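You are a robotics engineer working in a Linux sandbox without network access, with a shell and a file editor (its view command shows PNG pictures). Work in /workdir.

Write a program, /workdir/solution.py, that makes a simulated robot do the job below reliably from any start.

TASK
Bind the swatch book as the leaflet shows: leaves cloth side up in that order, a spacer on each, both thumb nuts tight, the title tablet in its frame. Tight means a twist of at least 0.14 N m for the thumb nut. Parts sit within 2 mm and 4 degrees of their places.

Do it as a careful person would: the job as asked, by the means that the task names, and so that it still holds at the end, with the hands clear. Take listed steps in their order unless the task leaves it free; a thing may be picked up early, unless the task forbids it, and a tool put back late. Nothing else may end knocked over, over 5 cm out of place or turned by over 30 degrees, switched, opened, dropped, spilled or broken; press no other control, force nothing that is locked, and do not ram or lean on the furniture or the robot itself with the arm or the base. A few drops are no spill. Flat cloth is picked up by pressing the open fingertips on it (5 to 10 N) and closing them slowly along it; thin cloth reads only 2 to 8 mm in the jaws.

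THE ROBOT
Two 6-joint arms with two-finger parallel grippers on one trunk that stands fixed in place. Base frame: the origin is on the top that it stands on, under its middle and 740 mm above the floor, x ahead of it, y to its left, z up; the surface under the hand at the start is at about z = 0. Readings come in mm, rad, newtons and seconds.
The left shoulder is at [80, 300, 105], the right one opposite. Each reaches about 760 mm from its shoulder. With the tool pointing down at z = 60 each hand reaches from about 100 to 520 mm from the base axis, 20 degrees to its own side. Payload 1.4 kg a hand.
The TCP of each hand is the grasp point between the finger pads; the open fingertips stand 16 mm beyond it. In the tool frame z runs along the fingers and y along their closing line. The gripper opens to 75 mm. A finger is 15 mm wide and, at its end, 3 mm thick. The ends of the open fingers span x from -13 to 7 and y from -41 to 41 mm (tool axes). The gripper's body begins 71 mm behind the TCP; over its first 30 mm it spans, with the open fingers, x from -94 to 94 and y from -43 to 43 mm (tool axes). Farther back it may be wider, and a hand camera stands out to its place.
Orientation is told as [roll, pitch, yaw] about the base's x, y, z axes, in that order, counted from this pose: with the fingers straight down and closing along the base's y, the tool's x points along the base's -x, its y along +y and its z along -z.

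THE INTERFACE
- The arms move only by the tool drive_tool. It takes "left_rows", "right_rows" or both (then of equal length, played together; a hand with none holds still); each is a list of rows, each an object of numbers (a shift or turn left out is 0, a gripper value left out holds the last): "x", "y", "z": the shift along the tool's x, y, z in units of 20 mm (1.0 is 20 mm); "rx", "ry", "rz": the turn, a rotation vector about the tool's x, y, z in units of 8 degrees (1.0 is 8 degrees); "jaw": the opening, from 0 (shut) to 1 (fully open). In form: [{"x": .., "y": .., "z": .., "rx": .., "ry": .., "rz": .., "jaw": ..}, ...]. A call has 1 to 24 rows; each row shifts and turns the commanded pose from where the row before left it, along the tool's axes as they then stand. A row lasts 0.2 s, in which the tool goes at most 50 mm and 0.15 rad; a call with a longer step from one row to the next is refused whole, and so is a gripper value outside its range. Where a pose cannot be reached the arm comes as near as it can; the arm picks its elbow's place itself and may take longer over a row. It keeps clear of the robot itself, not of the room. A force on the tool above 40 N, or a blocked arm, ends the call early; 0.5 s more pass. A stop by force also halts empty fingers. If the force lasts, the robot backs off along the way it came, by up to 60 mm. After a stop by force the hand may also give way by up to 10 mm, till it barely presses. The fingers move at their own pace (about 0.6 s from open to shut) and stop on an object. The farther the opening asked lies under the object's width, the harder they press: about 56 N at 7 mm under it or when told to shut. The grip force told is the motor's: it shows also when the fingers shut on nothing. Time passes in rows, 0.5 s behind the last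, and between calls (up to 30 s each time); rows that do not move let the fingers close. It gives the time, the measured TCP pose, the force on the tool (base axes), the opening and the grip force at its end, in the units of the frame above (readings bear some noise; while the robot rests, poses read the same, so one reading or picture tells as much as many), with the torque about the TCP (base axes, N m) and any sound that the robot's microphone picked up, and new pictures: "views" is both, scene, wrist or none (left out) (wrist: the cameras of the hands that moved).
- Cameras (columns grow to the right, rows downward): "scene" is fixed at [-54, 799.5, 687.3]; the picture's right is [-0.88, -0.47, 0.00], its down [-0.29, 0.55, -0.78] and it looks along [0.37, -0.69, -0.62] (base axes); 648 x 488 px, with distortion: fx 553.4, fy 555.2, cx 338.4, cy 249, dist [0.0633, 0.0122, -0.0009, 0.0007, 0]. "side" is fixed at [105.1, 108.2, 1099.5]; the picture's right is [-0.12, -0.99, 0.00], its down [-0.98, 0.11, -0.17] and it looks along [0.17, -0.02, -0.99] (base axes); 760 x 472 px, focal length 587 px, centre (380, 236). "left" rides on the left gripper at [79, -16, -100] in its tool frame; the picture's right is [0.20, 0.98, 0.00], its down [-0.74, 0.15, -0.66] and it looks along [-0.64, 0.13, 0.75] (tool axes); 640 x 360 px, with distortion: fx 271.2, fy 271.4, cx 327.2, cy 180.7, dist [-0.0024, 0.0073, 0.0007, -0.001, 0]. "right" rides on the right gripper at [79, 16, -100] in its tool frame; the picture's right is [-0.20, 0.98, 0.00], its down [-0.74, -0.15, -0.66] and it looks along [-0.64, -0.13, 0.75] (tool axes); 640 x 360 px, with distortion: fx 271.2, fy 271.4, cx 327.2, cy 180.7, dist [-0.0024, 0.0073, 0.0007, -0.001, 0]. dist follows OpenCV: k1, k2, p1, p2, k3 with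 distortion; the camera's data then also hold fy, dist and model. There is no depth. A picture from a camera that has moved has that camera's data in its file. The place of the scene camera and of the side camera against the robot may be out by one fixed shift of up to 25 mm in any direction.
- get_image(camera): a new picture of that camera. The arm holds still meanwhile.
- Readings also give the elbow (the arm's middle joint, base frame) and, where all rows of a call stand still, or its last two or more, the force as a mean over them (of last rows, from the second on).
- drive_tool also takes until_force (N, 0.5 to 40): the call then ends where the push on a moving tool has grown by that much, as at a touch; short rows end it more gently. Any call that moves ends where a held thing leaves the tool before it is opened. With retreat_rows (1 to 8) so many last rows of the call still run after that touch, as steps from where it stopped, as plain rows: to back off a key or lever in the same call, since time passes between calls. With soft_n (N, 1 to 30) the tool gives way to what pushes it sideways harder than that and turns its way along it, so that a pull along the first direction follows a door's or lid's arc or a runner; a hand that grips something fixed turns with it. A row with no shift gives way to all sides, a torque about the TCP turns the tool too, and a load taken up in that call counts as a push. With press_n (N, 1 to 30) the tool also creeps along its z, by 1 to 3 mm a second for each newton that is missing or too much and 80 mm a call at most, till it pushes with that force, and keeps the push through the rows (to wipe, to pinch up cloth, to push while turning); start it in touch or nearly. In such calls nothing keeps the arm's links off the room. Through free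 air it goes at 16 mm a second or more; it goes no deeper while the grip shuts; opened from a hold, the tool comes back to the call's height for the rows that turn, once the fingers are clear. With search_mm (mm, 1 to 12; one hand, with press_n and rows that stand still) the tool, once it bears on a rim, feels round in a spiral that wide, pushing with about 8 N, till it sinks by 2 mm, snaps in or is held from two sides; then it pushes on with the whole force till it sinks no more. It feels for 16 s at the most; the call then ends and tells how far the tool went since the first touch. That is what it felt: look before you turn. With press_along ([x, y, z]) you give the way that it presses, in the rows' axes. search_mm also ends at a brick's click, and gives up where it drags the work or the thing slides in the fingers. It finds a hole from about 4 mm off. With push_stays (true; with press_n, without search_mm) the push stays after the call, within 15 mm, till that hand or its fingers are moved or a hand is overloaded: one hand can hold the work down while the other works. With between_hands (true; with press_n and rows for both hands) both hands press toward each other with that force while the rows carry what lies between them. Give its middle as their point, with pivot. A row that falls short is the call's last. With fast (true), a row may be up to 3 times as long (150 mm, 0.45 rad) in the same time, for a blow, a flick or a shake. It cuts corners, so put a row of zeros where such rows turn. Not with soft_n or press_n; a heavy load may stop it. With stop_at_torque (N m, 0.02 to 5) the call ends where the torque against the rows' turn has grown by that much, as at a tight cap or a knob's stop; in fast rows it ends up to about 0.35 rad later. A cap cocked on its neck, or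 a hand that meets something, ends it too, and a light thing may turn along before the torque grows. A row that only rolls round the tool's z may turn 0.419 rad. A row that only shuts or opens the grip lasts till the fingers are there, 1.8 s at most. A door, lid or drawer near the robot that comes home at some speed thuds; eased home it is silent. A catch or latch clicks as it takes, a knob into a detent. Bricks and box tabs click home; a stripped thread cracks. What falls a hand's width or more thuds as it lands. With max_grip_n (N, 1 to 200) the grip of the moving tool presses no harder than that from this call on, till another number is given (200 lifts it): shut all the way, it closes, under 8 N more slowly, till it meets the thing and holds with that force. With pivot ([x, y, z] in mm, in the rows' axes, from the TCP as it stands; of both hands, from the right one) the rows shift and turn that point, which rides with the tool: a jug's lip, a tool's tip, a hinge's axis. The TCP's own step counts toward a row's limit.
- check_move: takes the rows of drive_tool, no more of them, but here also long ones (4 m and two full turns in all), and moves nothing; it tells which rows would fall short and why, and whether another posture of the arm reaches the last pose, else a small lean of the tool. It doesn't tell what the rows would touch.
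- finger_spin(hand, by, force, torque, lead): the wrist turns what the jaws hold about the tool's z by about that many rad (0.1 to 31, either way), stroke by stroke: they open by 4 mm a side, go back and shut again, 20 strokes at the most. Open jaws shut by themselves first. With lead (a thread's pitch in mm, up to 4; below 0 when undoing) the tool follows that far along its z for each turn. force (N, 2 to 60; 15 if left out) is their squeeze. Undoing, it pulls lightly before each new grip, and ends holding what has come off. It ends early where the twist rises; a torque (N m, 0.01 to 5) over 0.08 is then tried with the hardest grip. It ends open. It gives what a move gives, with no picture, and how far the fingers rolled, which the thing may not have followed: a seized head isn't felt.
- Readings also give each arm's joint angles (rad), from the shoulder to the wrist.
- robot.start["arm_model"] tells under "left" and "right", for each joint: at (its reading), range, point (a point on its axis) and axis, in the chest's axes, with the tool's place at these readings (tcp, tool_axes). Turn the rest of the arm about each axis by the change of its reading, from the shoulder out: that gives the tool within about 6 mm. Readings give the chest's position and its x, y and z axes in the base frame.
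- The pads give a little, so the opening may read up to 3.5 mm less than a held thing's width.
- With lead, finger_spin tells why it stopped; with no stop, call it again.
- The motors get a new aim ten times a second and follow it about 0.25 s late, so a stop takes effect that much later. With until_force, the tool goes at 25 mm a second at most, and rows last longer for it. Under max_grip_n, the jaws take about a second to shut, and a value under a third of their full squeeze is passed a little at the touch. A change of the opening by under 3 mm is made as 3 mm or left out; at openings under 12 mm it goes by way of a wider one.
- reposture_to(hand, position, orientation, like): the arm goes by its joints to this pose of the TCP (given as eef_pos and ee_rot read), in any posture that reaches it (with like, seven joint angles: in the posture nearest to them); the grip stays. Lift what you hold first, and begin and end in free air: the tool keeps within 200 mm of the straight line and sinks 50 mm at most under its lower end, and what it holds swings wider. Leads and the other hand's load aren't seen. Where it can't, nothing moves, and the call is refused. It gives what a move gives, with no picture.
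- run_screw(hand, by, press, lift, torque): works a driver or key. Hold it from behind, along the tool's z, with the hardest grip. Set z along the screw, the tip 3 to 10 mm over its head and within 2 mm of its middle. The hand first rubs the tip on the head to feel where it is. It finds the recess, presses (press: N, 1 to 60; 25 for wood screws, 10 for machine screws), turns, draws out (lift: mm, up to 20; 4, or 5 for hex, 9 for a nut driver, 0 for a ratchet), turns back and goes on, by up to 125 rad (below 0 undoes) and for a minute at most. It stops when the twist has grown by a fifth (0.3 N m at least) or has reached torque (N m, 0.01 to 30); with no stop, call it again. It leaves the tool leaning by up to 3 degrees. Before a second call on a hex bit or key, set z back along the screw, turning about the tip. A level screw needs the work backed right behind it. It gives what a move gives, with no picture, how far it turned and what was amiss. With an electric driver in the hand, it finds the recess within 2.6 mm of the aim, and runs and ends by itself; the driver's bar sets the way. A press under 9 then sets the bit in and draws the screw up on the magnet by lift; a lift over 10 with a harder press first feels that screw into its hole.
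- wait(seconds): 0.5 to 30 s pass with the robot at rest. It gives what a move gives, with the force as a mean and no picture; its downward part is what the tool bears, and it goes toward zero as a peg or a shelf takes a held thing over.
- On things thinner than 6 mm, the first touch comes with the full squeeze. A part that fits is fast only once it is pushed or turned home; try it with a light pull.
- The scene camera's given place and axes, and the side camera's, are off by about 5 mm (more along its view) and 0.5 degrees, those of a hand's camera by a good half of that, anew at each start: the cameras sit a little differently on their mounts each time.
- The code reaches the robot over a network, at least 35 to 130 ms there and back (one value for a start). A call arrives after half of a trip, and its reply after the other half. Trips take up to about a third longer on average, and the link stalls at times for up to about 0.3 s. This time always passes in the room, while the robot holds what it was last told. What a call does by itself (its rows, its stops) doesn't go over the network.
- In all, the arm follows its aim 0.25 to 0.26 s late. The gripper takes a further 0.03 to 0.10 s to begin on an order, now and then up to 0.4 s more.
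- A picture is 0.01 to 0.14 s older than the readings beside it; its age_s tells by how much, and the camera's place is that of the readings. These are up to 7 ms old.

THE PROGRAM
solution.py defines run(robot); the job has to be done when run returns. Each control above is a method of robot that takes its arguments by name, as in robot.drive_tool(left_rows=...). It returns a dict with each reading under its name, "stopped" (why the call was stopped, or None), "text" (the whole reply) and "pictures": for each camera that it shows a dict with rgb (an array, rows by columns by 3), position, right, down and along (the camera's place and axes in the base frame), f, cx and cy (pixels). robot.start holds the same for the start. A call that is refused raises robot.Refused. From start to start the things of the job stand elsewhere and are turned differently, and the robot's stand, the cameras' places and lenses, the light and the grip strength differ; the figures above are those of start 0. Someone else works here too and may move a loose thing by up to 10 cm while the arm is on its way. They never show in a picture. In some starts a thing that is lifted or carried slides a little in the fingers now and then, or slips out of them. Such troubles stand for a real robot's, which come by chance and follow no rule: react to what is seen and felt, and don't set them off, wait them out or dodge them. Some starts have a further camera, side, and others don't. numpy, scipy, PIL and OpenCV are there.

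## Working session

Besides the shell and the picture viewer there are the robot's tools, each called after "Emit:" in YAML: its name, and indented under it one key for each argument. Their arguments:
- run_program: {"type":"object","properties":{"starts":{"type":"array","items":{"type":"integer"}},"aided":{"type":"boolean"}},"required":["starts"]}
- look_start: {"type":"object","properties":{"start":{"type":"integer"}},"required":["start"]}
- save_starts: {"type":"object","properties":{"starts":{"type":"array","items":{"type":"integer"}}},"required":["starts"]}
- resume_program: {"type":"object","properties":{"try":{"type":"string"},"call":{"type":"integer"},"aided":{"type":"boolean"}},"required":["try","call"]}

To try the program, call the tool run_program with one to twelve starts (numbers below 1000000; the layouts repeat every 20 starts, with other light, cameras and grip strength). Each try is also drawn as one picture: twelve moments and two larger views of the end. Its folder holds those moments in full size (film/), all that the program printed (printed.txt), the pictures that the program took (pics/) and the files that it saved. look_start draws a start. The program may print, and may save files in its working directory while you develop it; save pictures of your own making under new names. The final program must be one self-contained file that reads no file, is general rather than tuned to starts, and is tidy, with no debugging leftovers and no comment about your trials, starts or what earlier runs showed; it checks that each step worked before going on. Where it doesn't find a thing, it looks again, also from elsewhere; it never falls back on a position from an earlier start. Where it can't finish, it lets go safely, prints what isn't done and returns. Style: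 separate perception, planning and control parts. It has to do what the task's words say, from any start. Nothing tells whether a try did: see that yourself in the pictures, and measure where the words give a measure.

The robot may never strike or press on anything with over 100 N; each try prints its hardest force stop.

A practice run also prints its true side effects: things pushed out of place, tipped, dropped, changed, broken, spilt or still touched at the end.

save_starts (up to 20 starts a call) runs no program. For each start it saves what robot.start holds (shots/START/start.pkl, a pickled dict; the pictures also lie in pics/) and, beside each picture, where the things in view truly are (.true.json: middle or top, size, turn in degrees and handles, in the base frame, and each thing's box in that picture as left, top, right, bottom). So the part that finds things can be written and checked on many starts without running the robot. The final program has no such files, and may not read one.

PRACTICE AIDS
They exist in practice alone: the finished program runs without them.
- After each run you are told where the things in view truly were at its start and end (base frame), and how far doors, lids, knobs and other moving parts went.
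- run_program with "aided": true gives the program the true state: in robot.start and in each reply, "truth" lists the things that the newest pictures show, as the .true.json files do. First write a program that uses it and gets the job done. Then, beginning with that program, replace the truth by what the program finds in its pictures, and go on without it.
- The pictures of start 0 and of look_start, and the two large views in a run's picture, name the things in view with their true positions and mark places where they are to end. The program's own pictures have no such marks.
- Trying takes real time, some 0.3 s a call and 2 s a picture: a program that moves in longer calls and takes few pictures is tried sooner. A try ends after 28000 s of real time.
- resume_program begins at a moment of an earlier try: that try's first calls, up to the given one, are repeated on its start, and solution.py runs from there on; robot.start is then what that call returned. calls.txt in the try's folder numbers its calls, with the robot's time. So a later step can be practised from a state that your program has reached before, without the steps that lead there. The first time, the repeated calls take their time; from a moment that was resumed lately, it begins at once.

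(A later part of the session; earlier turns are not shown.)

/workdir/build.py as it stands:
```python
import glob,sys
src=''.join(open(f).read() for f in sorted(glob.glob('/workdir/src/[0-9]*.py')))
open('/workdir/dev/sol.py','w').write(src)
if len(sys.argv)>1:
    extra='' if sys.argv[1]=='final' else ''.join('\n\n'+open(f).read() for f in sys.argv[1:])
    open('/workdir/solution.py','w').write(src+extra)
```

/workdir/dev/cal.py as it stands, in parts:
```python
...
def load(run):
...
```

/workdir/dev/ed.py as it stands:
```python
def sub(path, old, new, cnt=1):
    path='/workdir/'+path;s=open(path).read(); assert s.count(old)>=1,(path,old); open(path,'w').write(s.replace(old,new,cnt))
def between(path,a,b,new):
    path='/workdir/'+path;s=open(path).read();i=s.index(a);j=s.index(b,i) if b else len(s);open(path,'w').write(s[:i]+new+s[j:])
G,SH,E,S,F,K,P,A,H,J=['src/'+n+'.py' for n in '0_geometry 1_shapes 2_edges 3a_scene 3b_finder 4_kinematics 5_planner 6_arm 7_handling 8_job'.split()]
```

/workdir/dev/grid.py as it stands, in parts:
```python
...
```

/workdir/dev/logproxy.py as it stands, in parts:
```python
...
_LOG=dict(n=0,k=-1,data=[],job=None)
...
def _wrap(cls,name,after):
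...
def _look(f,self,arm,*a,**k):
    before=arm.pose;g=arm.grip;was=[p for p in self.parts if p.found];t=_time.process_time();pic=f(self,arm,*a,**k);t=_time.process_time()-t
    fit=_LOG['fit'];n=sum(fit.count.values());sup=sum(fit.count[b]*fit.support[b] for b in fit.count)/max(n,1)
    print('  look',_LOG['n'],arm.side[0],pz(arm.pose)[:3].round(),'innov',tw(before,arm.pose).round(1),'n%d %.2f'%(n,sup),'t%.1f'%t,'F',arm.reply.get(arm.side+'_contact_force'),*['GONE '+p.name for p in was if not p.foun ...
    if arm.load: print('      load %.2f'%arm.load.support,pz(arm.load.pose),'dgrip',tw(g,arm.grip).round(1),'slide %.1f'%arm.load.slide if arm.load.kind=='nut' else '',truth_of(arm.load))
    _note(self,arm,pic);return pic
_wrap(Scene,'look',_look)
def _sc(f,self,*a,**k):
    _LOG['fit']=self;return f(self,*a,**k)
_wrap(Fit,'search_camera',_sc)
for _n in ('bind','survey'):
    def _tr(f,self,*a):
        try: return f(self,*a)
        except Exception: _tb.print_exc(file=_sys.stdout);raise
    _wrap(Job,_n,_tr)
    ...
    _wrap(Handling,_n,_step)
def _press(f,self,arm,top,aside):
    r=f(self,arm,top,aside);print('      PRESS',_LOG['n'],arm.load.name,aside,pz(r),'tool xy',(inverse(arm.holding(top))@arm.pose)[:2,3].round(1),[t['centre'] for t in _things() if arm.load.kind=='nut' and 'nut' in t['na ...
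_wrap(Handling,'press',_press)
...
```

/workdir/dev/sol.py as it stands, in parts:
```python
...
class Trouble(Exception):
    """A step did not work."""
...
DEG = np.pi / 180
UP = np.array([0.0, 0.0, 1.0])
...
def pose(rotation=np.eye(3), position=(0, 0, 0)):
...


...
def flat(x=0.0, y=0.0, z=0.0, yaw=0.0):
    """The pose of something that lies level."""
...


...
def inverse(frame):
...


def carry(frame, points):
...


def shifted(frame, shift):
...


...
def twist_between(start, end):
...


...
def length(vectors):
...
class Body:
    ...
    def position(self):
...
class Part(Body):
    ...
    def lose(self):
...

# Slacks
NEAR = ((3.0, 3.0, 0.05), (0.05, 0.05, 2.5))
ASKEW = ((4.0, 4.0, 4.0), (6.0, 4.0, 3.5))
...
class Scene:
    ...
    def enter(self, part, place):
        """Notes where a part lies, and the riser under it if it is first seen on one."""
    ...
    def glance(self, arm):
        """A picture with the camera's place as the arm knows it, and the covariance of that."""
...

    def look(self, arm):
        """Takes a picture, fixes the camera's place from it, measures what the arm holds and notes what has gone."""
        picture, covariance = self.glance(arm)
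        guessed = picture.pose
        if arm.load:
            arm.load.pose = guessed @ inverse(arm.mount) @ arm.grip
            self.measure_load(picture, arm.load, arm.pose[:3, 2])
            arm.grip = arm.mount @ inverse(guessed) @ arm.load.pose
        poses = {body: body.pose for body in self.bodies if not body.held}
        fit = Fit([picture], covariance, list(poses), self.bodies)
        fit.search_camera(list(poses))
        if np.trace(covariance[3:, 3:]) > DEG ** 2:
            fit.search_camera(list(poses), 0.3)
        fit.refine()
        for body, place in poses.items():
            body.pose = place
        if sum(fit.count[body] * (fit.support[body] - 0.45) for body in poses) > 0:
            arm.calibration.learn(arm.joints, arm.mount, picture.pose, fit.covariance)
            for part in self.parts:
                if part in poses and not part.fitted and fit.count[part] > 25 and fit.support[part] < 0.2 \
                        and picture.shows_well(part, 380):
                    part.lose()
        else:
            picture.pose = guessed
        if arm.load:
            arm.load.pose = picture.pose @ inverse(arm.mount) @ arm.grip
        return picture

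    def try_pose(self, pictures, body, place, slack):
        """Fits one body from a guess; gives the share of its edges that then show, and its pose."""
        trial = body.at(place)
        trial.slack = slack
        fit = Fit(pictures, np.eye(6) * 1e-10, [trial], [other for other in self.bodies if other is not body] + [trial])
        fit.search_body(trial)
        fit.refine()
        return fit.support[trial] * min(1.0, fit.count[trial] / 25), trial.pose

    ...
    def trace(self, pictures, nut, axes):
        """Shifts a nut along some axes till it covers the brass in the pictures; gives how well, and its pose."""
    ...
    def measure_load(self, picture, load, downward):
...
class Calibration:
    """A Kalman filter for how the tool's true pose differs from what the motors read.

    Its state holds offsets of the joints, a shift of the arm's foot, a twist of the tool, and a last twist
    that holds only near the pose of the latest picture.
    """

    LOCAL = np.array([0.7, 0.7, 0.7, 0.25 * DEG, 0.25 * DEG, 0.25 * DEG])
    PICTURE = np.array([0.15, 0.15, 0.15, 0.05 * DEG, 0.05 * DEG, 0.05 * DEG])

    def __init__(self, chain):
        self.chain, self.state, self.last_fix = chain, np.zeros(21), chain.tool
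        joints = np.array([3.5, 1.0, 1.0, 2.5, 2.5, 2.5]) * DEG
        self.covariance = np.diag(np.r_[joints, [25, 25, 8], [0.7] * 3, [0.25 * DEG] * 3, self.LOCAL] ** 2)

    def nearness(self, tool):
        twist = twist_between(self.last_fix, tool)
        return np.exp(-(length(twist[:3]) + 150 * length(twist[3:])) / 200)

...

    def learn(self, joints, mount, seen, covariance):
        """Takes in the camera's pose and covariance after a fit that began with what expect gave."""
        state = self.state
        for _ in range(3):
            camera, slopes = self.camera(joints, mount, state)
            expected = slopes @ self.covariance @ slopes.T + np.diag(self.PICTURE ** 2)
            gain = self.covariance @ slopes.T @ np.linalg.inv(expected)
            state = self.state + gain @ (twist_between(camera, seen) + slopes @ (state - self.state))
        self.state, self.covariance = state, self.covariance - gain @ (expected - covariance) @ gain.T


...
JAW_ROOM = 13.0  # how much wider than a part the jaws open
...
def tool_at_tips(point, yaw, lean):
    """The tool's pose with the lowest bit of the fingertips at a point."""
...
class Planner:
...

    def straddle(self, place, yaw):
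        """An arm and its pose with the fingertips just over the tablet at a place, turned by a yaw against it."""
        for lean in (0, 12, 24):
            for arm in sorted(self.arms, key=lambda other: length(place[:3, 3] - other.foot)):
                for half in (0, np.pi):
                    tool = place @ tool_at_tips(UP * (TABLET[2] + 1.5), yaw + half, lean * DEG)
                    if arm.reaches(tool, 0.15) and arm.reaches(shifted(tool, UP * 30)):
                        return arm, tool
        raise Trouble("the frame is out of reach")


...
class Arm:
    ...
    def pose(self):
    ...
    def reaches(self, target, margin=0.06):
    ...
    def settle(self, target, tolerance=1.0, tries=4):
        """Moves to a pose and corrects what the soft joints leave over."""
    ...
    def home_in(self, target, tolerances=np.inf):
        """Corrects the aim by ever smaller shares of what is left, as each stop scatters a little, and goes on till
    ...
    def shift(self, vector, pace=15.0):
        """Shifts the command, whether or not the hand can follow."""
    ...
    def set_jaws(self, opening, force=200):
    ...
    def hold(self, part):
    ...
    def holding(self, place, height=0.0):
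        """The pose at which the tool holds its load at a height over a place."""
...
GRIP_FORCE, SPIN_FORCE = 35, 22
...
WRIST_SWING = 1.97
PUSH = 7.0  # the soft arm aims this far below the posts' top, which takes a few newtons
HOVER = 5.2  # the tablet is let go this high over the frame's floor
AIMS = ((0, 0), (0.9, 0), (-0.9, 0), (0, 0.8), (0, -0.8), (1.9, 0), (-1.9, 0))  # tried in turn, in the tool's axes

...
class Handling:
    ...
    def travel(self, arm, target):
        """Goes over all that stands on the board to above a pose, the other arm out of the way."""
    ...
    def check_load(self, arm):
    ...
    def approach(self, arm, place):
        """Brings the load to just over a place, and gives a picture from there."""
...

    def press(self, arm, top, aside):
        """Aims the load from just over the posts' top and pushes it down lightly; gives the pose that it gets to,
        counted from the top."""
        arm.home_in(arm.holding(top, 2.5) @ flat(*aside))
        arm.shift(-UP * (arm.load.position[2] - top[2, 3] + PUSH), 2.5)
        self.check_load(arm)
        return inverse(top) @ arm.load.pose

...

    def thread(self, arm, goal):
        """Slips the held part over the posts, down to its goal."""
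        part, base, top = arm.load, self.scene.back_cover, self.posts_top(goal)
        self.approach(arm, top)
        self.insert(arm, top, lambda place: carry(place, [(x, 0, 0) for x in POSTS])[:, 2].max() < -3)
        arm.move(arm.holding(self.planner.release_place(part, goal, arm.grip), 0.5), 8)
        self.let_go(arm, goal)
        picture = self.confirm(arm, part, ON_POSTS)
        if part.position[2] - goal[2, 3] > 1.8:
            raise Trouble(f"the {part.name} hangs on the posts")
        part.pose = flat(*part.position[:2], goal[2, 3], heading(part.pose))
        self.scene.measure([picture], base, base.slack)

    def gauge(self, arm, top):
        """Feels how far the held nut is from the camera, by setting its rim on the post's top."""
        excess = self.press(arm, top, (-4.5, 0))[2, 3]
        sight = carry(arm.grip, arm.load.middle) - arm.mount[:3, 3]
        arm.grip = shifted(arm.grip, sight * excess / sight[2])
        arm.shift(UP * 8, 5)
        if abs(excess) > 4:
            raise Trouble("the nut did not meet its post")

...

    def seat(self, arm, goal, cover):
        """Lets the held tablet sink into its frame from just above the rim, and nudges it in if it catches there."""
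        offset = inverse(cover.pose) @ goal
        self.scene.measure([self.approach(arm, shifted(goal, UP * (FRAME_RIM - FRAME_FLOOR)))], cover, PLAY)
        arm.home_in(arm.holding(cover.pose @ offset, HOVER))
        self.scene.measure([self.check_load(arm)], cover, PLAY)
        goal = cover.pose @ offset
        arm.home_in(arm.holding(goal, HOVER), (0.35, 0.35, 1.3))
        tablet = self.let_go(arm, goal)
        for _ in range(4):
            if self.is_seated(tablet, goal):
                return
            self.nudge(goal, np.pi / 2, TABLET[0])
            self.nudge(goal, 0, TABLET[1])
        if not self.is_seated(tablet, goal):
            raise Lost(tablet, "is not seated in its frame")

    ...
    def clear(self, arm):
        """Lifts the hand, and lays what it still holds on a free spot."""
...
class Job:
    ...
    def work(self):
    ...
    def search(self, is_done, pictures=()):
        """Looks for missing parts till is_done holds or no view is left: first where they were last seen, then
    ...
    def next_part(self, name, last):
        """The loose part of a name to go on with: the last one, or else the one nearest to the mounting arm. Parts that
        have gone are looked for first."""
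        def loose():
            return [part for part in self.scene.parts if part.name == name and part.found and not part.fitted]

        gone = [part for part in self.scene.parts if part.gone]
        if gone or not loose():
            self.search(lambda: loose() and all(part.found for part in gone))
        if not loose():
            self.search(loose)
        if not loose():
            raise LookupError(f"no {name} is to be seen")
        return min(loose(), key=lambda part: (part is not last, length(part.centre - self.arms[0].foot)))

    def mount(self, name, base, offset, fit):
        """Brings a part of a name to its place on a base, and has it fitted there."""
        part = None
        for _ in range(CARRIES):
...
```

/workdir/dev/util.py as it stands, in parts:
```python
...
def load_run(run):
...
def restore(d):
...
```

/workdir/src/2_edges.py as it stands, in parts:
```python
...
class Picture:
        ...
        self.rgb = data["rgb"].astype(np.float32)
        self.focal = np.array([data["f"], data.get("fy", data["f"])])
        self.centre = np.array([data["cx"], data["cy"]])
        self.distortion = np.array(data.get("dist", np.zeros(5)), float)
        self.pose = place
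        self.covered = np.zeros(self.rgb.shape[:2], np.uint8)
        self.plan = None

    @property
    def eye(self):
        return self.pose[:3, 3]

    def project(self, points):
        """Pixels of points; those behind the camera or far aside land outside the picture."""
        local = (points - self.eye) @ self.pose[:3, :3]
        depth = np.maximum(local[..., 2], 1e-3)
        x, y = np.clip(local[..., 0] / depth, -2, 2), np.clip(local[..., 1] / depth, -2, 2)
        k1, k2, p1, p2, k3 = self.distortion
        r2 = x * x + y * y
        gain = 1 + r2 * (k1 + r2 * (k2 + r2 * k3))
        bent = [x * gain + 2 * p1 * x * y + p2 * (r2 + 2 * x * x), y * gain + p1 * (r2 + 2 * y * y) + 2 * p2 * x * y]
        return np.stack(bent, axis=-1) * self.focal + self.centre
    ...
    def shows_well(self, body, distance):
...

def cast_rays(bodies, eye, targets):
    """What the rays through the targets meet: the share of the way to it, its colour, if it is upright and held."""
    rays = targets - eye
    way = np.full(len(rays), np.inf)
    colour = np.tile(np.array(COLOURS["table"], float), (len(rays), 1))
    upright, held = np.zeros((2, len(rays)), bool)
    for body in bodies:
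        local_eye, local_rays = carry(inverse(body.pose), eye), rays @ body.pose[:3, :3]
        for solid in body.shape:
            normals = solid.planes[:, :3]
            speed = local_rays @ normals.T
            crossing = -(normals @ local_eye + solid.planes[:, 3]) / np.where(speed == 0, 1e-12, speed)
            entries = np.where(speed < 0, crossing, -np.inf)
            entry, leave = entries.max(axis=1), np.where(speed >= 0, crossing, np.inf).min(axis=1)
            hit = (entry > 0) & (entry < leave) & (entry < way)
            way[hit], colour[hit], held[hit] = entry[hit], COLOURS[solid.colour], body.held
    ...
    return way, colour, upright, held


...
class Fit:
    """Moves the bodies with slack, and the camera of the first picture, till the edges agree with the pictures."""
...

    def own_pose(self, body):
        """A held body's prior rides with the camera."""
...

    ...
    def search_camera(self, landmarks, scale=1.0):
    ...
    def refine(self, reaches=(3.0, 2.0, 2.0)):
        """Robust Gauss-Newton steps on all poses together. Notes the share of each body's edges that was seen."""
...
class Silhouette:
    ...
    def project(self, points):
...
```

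```bash
cd /workdir/dev; cat > q.py <<'EOF'
from ed import *
between(S,"    def look(self, arm):","    def try_pose(",'''    def fit_camera(self, picture, covariance):
        """Fits the camera of a copy of a picture to the things that lie still."""
        poses = {body: body.pose for body in self.bodies}
        landmarks = [body for body in poses if not body.held]
        fit = Fit([copy.copy(picture)], covariance, landmarks, self.bodies)
        fit.search_camera(landmarks)
        if np.trace(covariance[:3, :3]) > 25 or np.trace(covariance[3:, 3:]) > DEG ** 2:
            fit.search_camera(landmarks, 0.3)
        fit.refine()
        for body, place in poses.items():
            body.pose = place
        return fit

    def look(self, arm):
        """Takes a picture, fixes the camera's place from it, measures what the arm holds and notes what has gone."""
        picture, covariance = self.glance(arm)
        if arm.load:
            arm.load.pose = picture.pose @ inverse(arm.mount) @ arm.grip
            self.measure_load(picture, arm.load, arm.pose[:3, 2])
            arm.grip = arm.mount @ inverse(picture.pose) @ arm.load.pose
        fit = self.fit_camera(picture, covariance)
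        if fit.share < 0.8:  # the arm may be farther off than it usually is
            wider = self.fit_camera(picture, covariance + Calibration.DOUBT)
            if wider.share > max(fit.share + 0.08, 0.65) and sum(wider.count.values()) > 100:
                arm.calibration.doubt()
                fit = wider
        if fit.share > 0.45:
            picture = fit.picture
            arm.calibration.learn(arm.joints, arm.mount, picture.pose, fit.covariance)
            for part in self.parts:
                hardly_shows = fit.count.get(part, 0) > 25 and fit.support[part] < 0.2
                if hardly_shows and not part.fitted and picture.shows_well(part, 380):
                    part.lose()
        if arm.load:
            arm.load.pose = picture.pose @ inverse(arm.mount) @ arm.grip
        return picture

''')
sub(E,"    def own_pose(self, body):",'''    @property
    def share(self):
        """The share of all edges that was seen."""
        return sum(self.count[body] * self.support[body] for body in self.bodies) / max(sum(self.count.values()), 1)

    def own_pose(self, body):''')
sub(K,"0.05 * DEG, 0.05 * DEG, 0.05 * DEG])\n","0.05 * DEG, 0.05 * DEG, 0.05 * DEG])\n    DOUBT = np.diag([4.0, 4.0, 4.0, 0, 0, 0]) ** 2\n")
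sub(K,"    def learn(self,",'''    def doubt(self):
        """Widens what expect gave by DOUBT."""
        self.covariance[15:, 15:] += self.DOUBT

    def learn(self,''')
sub(E,"\n\ndef cast_rays(",'''
    def resemblance(self, other, point):
        """The correlation with another picture, both blurred, around the pixel of a point."""
        blurred = [cv2.GaussianBlur(picture.rgb.sum(axis=-1), (0, 0), 2.5) for picture in (self, other)]
        return np.corrcoef([cv2.getRectSubPix(grey, (30, 30), self.project(point)).ravel() for grey in blurred])[0, 1]


def cast_rays(''')
EOF
python q.py; cd ..; python build.py; cd dev; cat > x8.py <<'EOF'
from util import *
import re
cov=np.diag(Calibration.LOCAL**2)
for run in sys.argv[1:]:
    D=load_run(run);last=None;N=M=0
    for n,d in D.items():
        far=last is None or length(d['pose'][:3,3]-last)>30;last=d['pose'][:3,3]
        if not far and n%3: continue
        pic,sc=restore(d);a=sc.fit_camera(pic,cov);N+=1
        if a.share<0.8:
            b=sc.fit_camera(pic,cov+Calibration.DOUBT);M+=1
            if b.share>a.share+0.04: print(run,n,d['side'][0],last.round(),sum(a.count.values()),'%.2f'%a.share,sum(b.count.values()),'%.2f'%b.share,twist_between(a.picture.pose,b.picture.pose)*[1,1,1,57,57,57],flush=True)
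    print(run,N,M)
EOF
export OMP_NUM_THREADS=1; (timeout 560 python x8.py 030_start34 028_start22 028_start25 > /tmp/o1 &  timeout 560 python x8.py 028_start34 028_start38 027_start15 > /tmp/o2; wait); cat /tmp/o1 /tmp/o2
```

```text
030_start34 43 l [403.  31. 193.] 500 0.46 540 0.77 [-8.84  0.76 -0.57  0.04  0.3   0.44]
030_start34 370 l [301. 112. 189.] 489 0.79 466 0.86 [-0.06  0.07 -0.03 -0.03 -0.01  0.02]
030_start34 731 l [459.   8. 164.] 394 0.43 397 0.89 [-5.57  0.61  2.01  0.03 -0.81 -0.18]
030_start34 741 l [405.  23. 190.] 165 0.54 164 0.83 [-5.71  2.    1.39 -0.33 -0.9   0.21]
030_start34 745 l [115. 148. 259.] 709 0.78 680 0.83 [-0.02  0.09  0.12 -0.02  0.   -0.01]
030_start34 792 l [397.  32. 197.] 157 0.57 159 0.82 [-5.06  2.19  0.98 -0.28 -0.62  0.59]
030_start34 154 28
028_start22 346 l [243. -74. 120.] 414 0.79 412 0.86 [ 0.23  1.31 -0.08 -0.12  0.05 -0.06]
028_start22 99 18
028_start25 342 l [294. 469. 139.] 408 0.73 406 0.77 [-1.56 -1.38  0.69  0.4   0.38  0.06]
028_start25 705 l [ 234. -110.  137.] 480 0.73 424 0.77 [-0.16 -0.19 -0.17  0.07 -0.05 -0.02]
028_start25 93 25
028_start34 39 l [398.  34. 194.] 534 0.46 562 0.78 [-8.14  0.92  0.23 -0.07  0.46  0.58]
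028_start34 381 l [305. 117. 186.] 731 0.79 618 0.86 [-0.13 -0.34  0.04  0.08 -0.02 -0.  ]
028_start34 666 l [461.   8. 165.] 381 0.30 376 0.82 [-7.29  2.63 -0.65  0.06 -0.43 -0.37]
028_start34 676 l [405.  23. 193.] 163 0.53 165 0.81 [-5.71  2.35  1.46 -0.36 -0.81  0.42]
028_start34 687 l [519.   1. 143.] 471 0.68 482 0.80 [-4.1  -1.49 -4.47  0.05  0.37  0.09]
028_start34 691 l [254.  64. 186.] 997 0.50 944 0.56 [-0.31 -0.06 -0.14 -0.   -0.06  0.02]
028_start34 812 l [199.  72. 147.] 1066 0.63 981 0.72 [ 0.05 -0.04  0.3  -0.15  0.16  0.4 ]
028_start34 831 l [201.  74. 142.] 996 0.65 1024 0.72 [ 0.34 -1.2   0.33 -0.32  0.28  0.36]
028_start34 98 29
028_start38 591 l [260. 156. 177.] 1052 0.79 1034 0.85 [-0.01  0.16 -0.03 -0.03 -0.01 -0.03]
028_start38 639 l [258. 157. 171.] 1115 0.79 1020 0.87 [-0.33 -0.11  0.21  0.05 -0.1  -0.  ]
028_start38 112 25
027_start15 537 l [ 236. -145.  111.] 504 0.74 544 0.79 [ 0.15 -0.97  0.72  0.02  0.15  0.17]
027_start15 698 l [398. 171. 163.] 957 0.78 946 0.82 [ 0.08  0.03 -0.05 -0.    0.02  0.01]
027_start15 789 l [319. 212. 195.] 120 0.62 119 0.76 [ 0.24  0.    0.27 -0.03  0.03  0.03]
027_start15 112 28
```

```bash
cd /workdir/dev; cat > q.py <<'EOF'
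from ed import *
between(H,"PUSH = 7.0","HOVER =","")
between(H,"AIMS = (","\n# Slacks",'''# Offsets along the tool's x and y at which a part is tried over the posts
AIMS = ((0, 0), (-0.9, 0), (0, -0.8), (0.9, 0), (0, 0.8), (-1.9, 0), (1.9, 0), (-1.4, -0.8), (-1.4, 0.8), (0, -1.6))
''')
between(H,"    def press(self","    def thread(",'''    def press(self, arm, top, aside, depth):
        """Aims the load from just over the posts' top and makes for a depth below it, which takes the soft arm a few
        newtons at most. Gives the pose that the load gets to, counted from the top."""
        arm.home_in(arm.holding(top, 2.5) @ flat(*aside))
        arm.shift(-UP * (arm.load.position[2] - top[2, 3] + depth), 2.5)
        self.check_load(arm)
        return inverse(top) @ arm.load.pose

    def insert(self, arm, top, depth, is_on):
        """Presses the load over the posts, and tries again a little aside till is_on holds for its pose."""
        for aside in AIMS:
            if is_on(self.press(arm, top, aside, depth)):
                return
            arm.shift(UP * (depth + LIFT), 5)
        raise Trouble(f"the {arm.load.name} did not go on")

''')
sub(H,"HOVER = 5.2","NUT_PUSH, SHEET_PUSH = 6.0, 9.0  # how far below the posts' top the arm aims\nLIFT = 5.0  # how far above it the arm has to aim to come clear again\nHOVER = 5.2")
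sub(H,"self.insert(arm, top, lambda place: carry(","self.insert(arm, top, SHEET_PUSH, lambda place: carry(")
between(H,"        excess = self.press(","        if abs(excess)",'''        excess = self.press(arm, top, (-4.5, 0), NUT_PUSH)[2, 3]
        sight = (carry(arm.grip, arm.load.middle) - arm.mount[:3, 3]) * (1, 0, 1)
        arm.grip = shifted(arm.grip, sight * excess / sight[2])
        arm.shift(UP * (NUT_PUSH + LIFT), 5)
''')
sub(H,"""        self.approach(arm, top)
        self.gauge(arm, top)
        self.insert(arm, top, lambda place: place[2, 3] < -0.6)
""","""        before = self.approach(arm, top)
        self.gauge(arm, top)
        self.insert(arm, top, NUT_PUSH, lambda place: place[2, 3] < -0.6)
        if self.scene.look(arm).resemblance(before, carry(arm.load.pose, UP * 12)) < 0.9:
            raise Trouble("the nut has tipped in the fingers")
""")
sub(H,"    def seat(self,",'''    def grope(self, arm, nut, cover):
        """Feels along the cover for a nut that has fallen on its brass, where it hardly shows, and takes it off."""
        for place, tool in self.planner.grips_along(arm, cover):
            self.travel(arm, tool)
            arm.set_jaws(cover.width + JAW_ROOM)
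            self.scene.look(arm)
            arm.settle(shifted(tool, UP * 12), 1.5)
            arm.settle(tool)
            arm.set_jaws(8, GRIP_FORCE)  # a post is thinner
            if 11 < arm.opening < nut.width + 2:
                self.scene.enter(nut, place)
                arm.hold(nut)
                return self.clear(arm)
            arm.set_jaws(cover.width + JAW_ROOM)

    def seat(self,''')
sub(P,"    def straddle(self,",'''    def grips_along(self, arm, cover):
        """Free places for a nut along the cover's middle line, each with the tool's pose that would take it."""
        nuts = [part for part in self.scene.parts if part.kind == "nut" and part.fitted]
        for station in range(-30, 150, 14):
            place = cover.pose @ flat(station, 0, cover.thickness)
            tool = place @ tool_at_tips(UP * 4.5, 0, 0)
            if arm.reaches(tool) and all(length(place[:3, 3] - nut.position) > 20 for nut in nuts):
                yield place, tool

    def straddle(self,''')
sub(J,"""        if not loose():
            self.search(loose)
        if not loose():
""","""        if not loose():
            self.search(loose)
        if not loose() and name == "nut":
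            cover = next(part for part in self.scene.parts if part.kind == "front cover")
            nut = next(part for part in self.scene.parts if part.kind == "nut" and not part.found)
            self.handling.grope(self.arms[0], nut, cover)
            self.search(loose)
        if not loose():
""")
L='dev/logproxy.py'
sub(L,"def _press(f,self,arm,top,aside):\n    r=f(self,arm,top,aside);","def _press(f,self,arm,top,aside,depth):\n    r=f(self,arm,top,aside,depth);")
sub(L,"""def _sc(f,self,*a,**k):
    _LOG['fit']=self;return f(self,*a,**k)
_wrap(Fit,'search_camera',_sc)
""","""def _sc(f,self,*a,**k):
    r=f(self,*a,**k);_LOG['fit']=_LOG.get('fit') or r;_LOG['wide']=r;return r
_wrap(Scene,'fit_camera',_sc)
def _doubt(f,self):
    print('  DOUBT %.2f'%_LOG['fit'].share);_LOG['fit']=_LOG['wide'];f(self)
_wrap(Calibration,'doubt',_doubt)
""")
sub(L,"    before=arm.pose;g=arm.grip;","    _LOG['fit']=None;before=arm.pose;g=arm.grip;")
EOF
python q.py; cd ..; awk 'length>120{print FILENAME": "FNR": "$0}' src/*.py; ls dev/e*.py | tail -3; grep -l STATE dev/e*.py | tail -2; ls runs/030_start34/state*; echo "STATE='/workdir/runs/030_start34/state_0832.pkl'" > dev/r1.py;  python build.py dev/logproxy.py dev/r1.py; python -c "import solution"; cat $(grep -l STATE dev/e*.py | tail -1) | head
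```

```text
dev/e31.py
dev/e32.py
dev/ed.py
dev/e31.py
dev/e32.py
runs/030_start34/state_0049.pkl
runs/030_start34/state_0077.pkl
runs/030_start34/state_0109.pkl
runs/030_start34/state_0136.pkl
runs/030_start34/state_0164.pkl
runs/030_start34/state_0192.pkl
runs/030_start34/state_0215.pkl
runs/030_start34/state_0244.pkl
runs/030_start34/state_0273.pkl
runs/030_start34/state_0300.pkl
runs/030_start34/state_0325.pkl
runs/030_start34/state_0355.pkl
runs/030_start34/state_0384.pkl
runs/030_start34/state_0411.pkl
runs/030_start34/state_0440.pkl
runs/030_start34/state_0466.pkl
runs/030_start34/state_0546.pkl
runs/030_start34/state_0604.pkl
runs/030_start34/state_0727.pkl
runs/030_start34/state_0732.pkl
runs/030_start34/state_0832.pkl
STATE='/workdir/runs/022_start5/state_0819.pkl'
CASE=(1.6,1.6,0)
def EXPERIMENT(job):
    H,P,sc=job.handling,job.planner,job.scene;arm=job.arms[0];cover=job.pile[-1];offset=flat(FRAME_MIDDLE,0,FRAME_FLOOR)
    tablet=[p for p in sc.parts if p.kind=='tablet'][0];case=CASE
    def truth(): return [(t['centre'],t['yaw'],t['tilt']) for t in _things() if 'tablet' in t['name']]
    goal=cover.pose@offset
    a,grip,spot=P.next_carry(tablet,goal);H.pick(a,tablet,grip)
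    if case is None: H.seat(arm,goal,cover);print('RESULT seat',truth());return
    sc.measure([H.approach(arm,shifted(goal,UP*3))],cover,PLAY);goal=cover.pose@offset
```

```bash
cd /workdir; cat >> dev/r1.py <<'EOF'
def EXPERIMENT(job):
    job.pile+=[p for p in job.scene.parts if p.kind=='nut' and p.fitted];job.work()
EOF
python build.py dev/logproxy.py dev/r1.py; cd dev; cat > q.py <<'EOF'
from util import *
for run,a,bs in (('030_start34',811,(817,824)),('030_start34',623,(629,636)),('028_start38',591,(597,604,611,618)),('028_start22',703,(709,716,723))):
    D=load_run(run);p=restore(D[a])[0]
    for b in bs:
        q,sc=restore(D[b]);nut=[x for x in sc.parts if x.held][0];print(b,q.resemblance(p,carry(nut.pose,UP*12)))
EOF
python q.py
```

```text
817 0.999757586792344
824 0.8636035684597839
629 0.9998309672700686
636 0.9654407949998682
597 0.9998552729828672
604 0.9940458050778513
611 0.9846640980304755
618 0.9853479521631826
709 0.9996880681101087
716 0.9993544532787131
723 0.9657294031327845
```

Emit:
resume_program:
  try: "030_start34"
  call: 832
  aided: true

```text
start 34: the program ran to its end; ended at 1568 s after 100 calls; force stops 0; side effects: none; picture: runs/031_start34/film.png
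truly, at the start (base frame, mm): red swatch leaf middle [410.0, -315.0, 17.0], turned 0.0 degrees; card spacer middle [255.0, 370.0, 16.0], turned -90.0 degrees; yellow swatch leaf middle [410.0, 205.0, 17.0], turned 0.0 degrees; card spacer middle [255.0, 260.0, 16.0], turned -90.0 degrees; green swatch leaf middle [410.0, -405.0, 17.0], turned 0.0 degrees; card spacer middle [255.0, 150.0, 16.0], turned -90.0 degrees; blue swatch leaf middle [410.0, 385.0, 17.0], turned 0.0 degrees; card spacer middle [255.0, -280.0, 16.0], turned -90.0 degrees; purple swatch leaf middle [410.0, 295.0, 17.0], turned 0.0 degrees; card spacer middle [255.0, -390.0, 16.0], turned -90.0 degrees; front cover middle [412.0, -225.0, 18.0], turned 0.0 degrees; title tablet middle [455.0, 70.0, 17.0], turned -90.0 degrees; thumb nut middle [317.0, 135.0, 13.0], turned 92.0 degrees; thumb nut middle [505.0, 96.0, 13.0], turned 127.0 degrees; binding board middle [370.0, -10.0, 7.0], turned -90.0 degrees; back cover middle [330.0, -12.0, 28.0], turned -90.0 degrees
truly, at the end (base frame, mm): red swatch leaf middle [331.0, -9.0, 13.0], turned -89.0 degrees; card spacer middle [330.0, 48.0, 19.0], turned -90.0 degrees; yellow swatch leaf middle [330.0, -10.0, 18.0], turned -90.0 degrees; card spacer middle [330.0, 47.0, 14.0], turned -90.0 degrees; green swatch leaf middle [331.0, -10.0, 24.0], turned -89.0 degrees; card spacer middle [330.0, 47.0, 25.0], turned -90.0 degrees; blue swatch leaf middle [331.0, -10.0, 29.0], turned -89.0 degrees; card spacer middle [330.0, 47.0, 30.0], turned -89.0 degrees; purple swatch leaf middle [331.0, -10.0, 35.0], turned -89.0 degrees; card spacer middle [330.0, 48.0, 36.0], turned -90.0 degrees; front cover middle [331.0, -11.0, 41.0], turned -90.0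 degrees; title tablet middle [331.0, -53.0, 44.0], turned -90.0 degrees; thumb nut middle [330.0, 71.0, 49.0], turned -37.0 degrees; thumb nut middle [323.0, 51.0, 49.0], turned 37.0 degrees; back cover middle [330.0, -12.0, 28.0], turned -90.0 degrees; binding board middle [370.0, -10.0, 7.0], turned -90.0 degrees
The leaflet's order is red, yellow, green, blue, purple.
Trying again: the right arm did not get to [332. -40. 100.].
The book is bound.
END 932 t 1567.7 cpu 108
```

```bash
cd /workdir; cut -c1-190 runs/031_start34/log.txt | tail -42; echo "STATE='/workdir/runs/030_start34/state_0832.pkl'" > dev/r1.py;  python build.py dev/logproxy.py dev/r1.py
```

```text
  look 874 r [ 202. -220.  161.] innov [ 0.7  0.  -0.5  0.1 -0.   0. ] n272 0.84 t0.3 F [3.1, 1.4, 2.3]
  find_parts 19 t4.2 missing ['nut'] hints [(0.07, 'nut', [333.0, -51.0, 48.0])]
  DOUBT 0.72
  look 876 r [ 377. -118.  200.] innov [-1.4  1.5  0.  -0.2  0.1  0.3] n152 0.87 t0.4 F [-1.7, -1.3, -2.4]
  find_parts 20 t5.4 missing ['nut'] hints [(0.07, 'nut', [333.0, -51.0, 48.0])]
  look 878 r [ 417. -421.  187.] innov [-0.2 -0.5  0.1  0.2 -0.1 -0.3] n71 0.97 t0.2 F [-2.5, 0.8, -2.0]
  find_parts 21 t6.2 missing ['nut'] hints [(0.07, 'nut', [333.0, -51.0, 48.0])]
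  look 880 r [ 333. -399.  162.] innov [ 0.3  0.5  0.2  0.2 -0.2  0.1] n115 1.00 t0.2 F [4.0, -0.9, 1.9]
  find_parts 22 t6.2 missing ['nut'] hints [(0.07, 'nut', [333.0, -51.0, 48.0])]
  look 882 r [ 198. -452.  160.] innov [ 0.1  0.6 -0.3  0.1 -0.  -0.2] n68 1.00 t0.1 F [1.9, -1.4, 1.4]
  find_parts 23 t7.0 missing ['nut'] hints [(0.07, 'nut', [333.0, -51.0, 48.0])]
882 == pick left tablet t 1482.5 [445.8  56.5  14.    0.    0.  -91.4] tool [445.8  56.5  31.  180.    0.   88.6]
  look 887 l [443.  57.  72.] innov [-2.8  1.8 -1.4  0.7  0.4 -0. ] n1233 0.85 t1.4 F [-0.7, 0.4, -0.2]
      measure tablet 0.84 [445.6  56.6  14.    0.    0.  -92.1] d [-0.2  0.1 -0.   0.  -0.  -0.7] ERR [ 0.  -0.2 -0.5] yaw -90.5/-90.0 tilt 0.0/0
  look 890 l [445.  56.  44.] innov [-0.  -0.4  0.  -0.2 -0.2  0.1] n1308 0.86 t1.3 F [-0.8, 0.5, -0.2]
      measure tablet 1.00 [445.7  56.9  14.    0.    0.  -91.7] d [ 0.1  0.4 -0.   0.  -0.   0.4] ERR [ 0.1  0.2 -0.5] yaw -90.1/-90.0 tilt 0.0/0
      jaws 894 21.1 34.0
  look 896 l [446.  58.  46.] innov [-0.1 -0.1  0.  -0.   0.   0.1] n1234 0.86 t1.2 F [-2.0, 0.6, -0.6]
      load 1.00 [445.6  57.5  30.    0.    0.  -91.6] dgrip [-0.3 -0.1  0.4 -0.1 -0.  -0. ]  ERR [-0.  -0.3 -0.5] yaw -89.9/-90.0 tilt 0.0/0
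896 == seat left tablet t 1508.9 [317.6 -62.6  41.5   0.    0.  -91.3] 
  look 899 l [327. -80.  86.] innov [ 1.4  0.3 -1.5  0.  -0.4  0.3] n292 0.86 t0.8 F [-6.5, 12.8, -6.8]
      load 1.00 [327.5 -81.   69.9   2.5  -4.  -90.9] dgrip [-0.  -0.1  0.3 -0.1  0.1 -0. ]  ERR [-0.2  0.1  0.4] yaw -89.2/-89.0 tilt 4.7/5
  look 903 l [317. -60.  64.] innov [-0.2  0.4 -0.5  0.2  0.2  0.1] n329 0.87 t0.7 F [-0.5, 1.9, -0.5]
      load 1.00 [317.  -59.5  47.3  -0.2   0.3 -91.4] dgrip [ 0.1  0.1 -0.1 -0.1 -0.3  0. ]  ERR [-0.2  0.1  0.8] yaw -89.7/-90.0 tilt 0.4/1
      measure front cover 0.81 [319.2  37.9  37.6   0.   -0.  -90.7] d [-0.7 -0.1  0.3 -0.  -0.   0.6] ERR [-0.8 -0.4  0.2] yaw -89.1/-90.0 tilt 0.0/0
      home_in 907 tries 4 [-0.7  -0.27 -0.63 -0.   -0.01  0.02]
  look 908 l [317. -62.  62.] innov [ 0.   0.5 -0.3  0.1  0.1  0.1] n335 0.87 t0.5 F [-2.3, 4.0, 0.2]
      load 1.00 [317.5 -62.6  45.9   0.1   0.  -90.6] dgrip [-0.2  0.   0.2 -0.1 -0.1  0. ]  ERR [-0.6 -0.   0.4] yaw -88.9/-89.0 tilt 0.1/1
      measure front cover 0.83 [319.1  37.8  37.7   0.    0.  -90.7] d [-0.2 -0.1  0.1  0.   0.   0. ] ERR [-1.  -0.6  0.3] yaw -89.1/-90.0 tilt 0.0/0
      home_in 914 tries 6 [ 0.05 -0.31 -0.72 -0.02  0.07 -0.07]
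Trying again: the right arm did not get to [332. -40. 100.].
919 #### next tablet t 1535.0 cpu 100
  find_parts 0 t0.0 missing ['tablet', 'nut'] hints []
  look 924 l [275. 141. 207.] innov [-2.2 -1.1  1.1 -0.1 -0.2 -0.2] n878 0.69 t2.1 F [1.7, -0.9, 1.2]
  find_parts 1 t0.6 missing ['tablet', 'nut'] hints [(0.4, 'tablet', [317.0, -63.0, 44.0]), (0.2, 'nut', [311.0, 23.0, 55.0]), (0.11, 'tablet', [318.0, -33.0, 44.0]), (0.08, 'nut', [315.0, 3
  look 927 r [336. -52. 122.] innov [-0.6  0.9 -1.7 -0.4 -0.   0.1] n517 0.74 t1.8 F [3.7, 3.5, 2.8]
  look 929 r [336. -65. 120.] innov [-0.6 -0.3  0.4 -0.2 -0.3  0.1] n927 0.82 t0.9 F [3.3, 3.6, 1.0]
  look 931 r [325. -82. 115.] innov [ 0.1  0.  -0.7 -0.2  0.3  0.3] n638 0.81 t0.8 F [6.0, 5.3, 3.2]
    FOUND tablet [317.7 -63.4  41.9   0.    0.  -91.2] ERR [-0.4 -0.8  0.4] yaw -89.5/-90.0 tilt 0.0/0
  find_parts 4 t1.5 missing ['nut'] hints []
The book is bound.
END 932 t 1567.7 cpu 108
```

Emit:
resume_program:
  try: "030_start34"
  call: 832
  aided: true

```text
start 34: the program ran to its end; ended at 2057 s after 355 calls; force stops 0; side effects: none; picture: runs/032_start34/film.png
truly, at the start (base frame, mm): red swatch leaf middle [410.0, -315.0, 17.0], turned 0.0 degrees; card spacer middle [255.0, 370.0, 16.0], turned -90.0 degrees; yellow swatch leaf middle [410.0, 205.0, 17.0], turned 0.0 degrees; card spacer middle [255.0, 260.0, 16.0], turned -90.0 degrees; green swatch leaf middle [410.0, -405.0, 17.0], turned 0.0 degrees; card spacer middle [255.0, 150.0, 16.0], turned -90.0 degrees; blue swatch leaf middle [410.0, 385.0, 17.0], turned 0.0 degrees; card spacer middle [255.0, -280.0, 16.0], turned -90.0 degrees; purple swatch leaf middle [410.0, 295.0, 17.0], turned 0.0 degrees; card spacer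 middle [255.0, -390.0, 16.0], turned -90.0 degrees; front cover middle [412.0, -225.0, 18.0], turned 0.0 degrees; title tablet middle [455.0, 70.0, 17.0], turned -90.0 degrees; thumb nut middle [317.0, 135.0, 13.0], turned 92.0 degrees; thumb nut middle [505.0, 96.0, 13.0], turned 127.0 degrees; binding board middle [370.0, -10.0, 7.0], turned -90.0 degrees; back cover middle [330.0, -12.0, 28.0], turned -90.0 degrees
truly, at the end (base frame, mm): red swatch leaf middle [331.0, -9.0, 13.0], turned -90.0 degrees; yellow swatch leaf middle [330.0, -10.0, 18.0], turned -91.0 degrees; green swatch leaf middle [331.0, -10.0, 24.0], turned -90.0 degrees; blue swatch leaf middle [331.0, -10.0, 29.0], turned -90.0 degrees; purple swatch leaf middle [330.0, -9.0, 35.0], turned -90.0 degrees; front cover middle [330.0, -11.0, 41.0], turned -90.0 degrees; title tablet middle [330.0, -53.0, 44.0], turned -90.0 degrees; thumb nut middle [331.0, 72.0, 49.0], turned -38.0 degrees; thumb nut middle [330.0, 24.0, 49.0], turned 33.0 degrees; back cover middle [330.0, -11.0, 28.0], turned -90.0 degrees; binding board middle [370.0, -10.0, 7.0], turned -90.0 degrees
The leaflet's order is red, yellow, green, blue, purple.
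A thumb nut is tight at 0.19 N m.
The book is bound.
END 1187 t 2056.8 cpu 193
```

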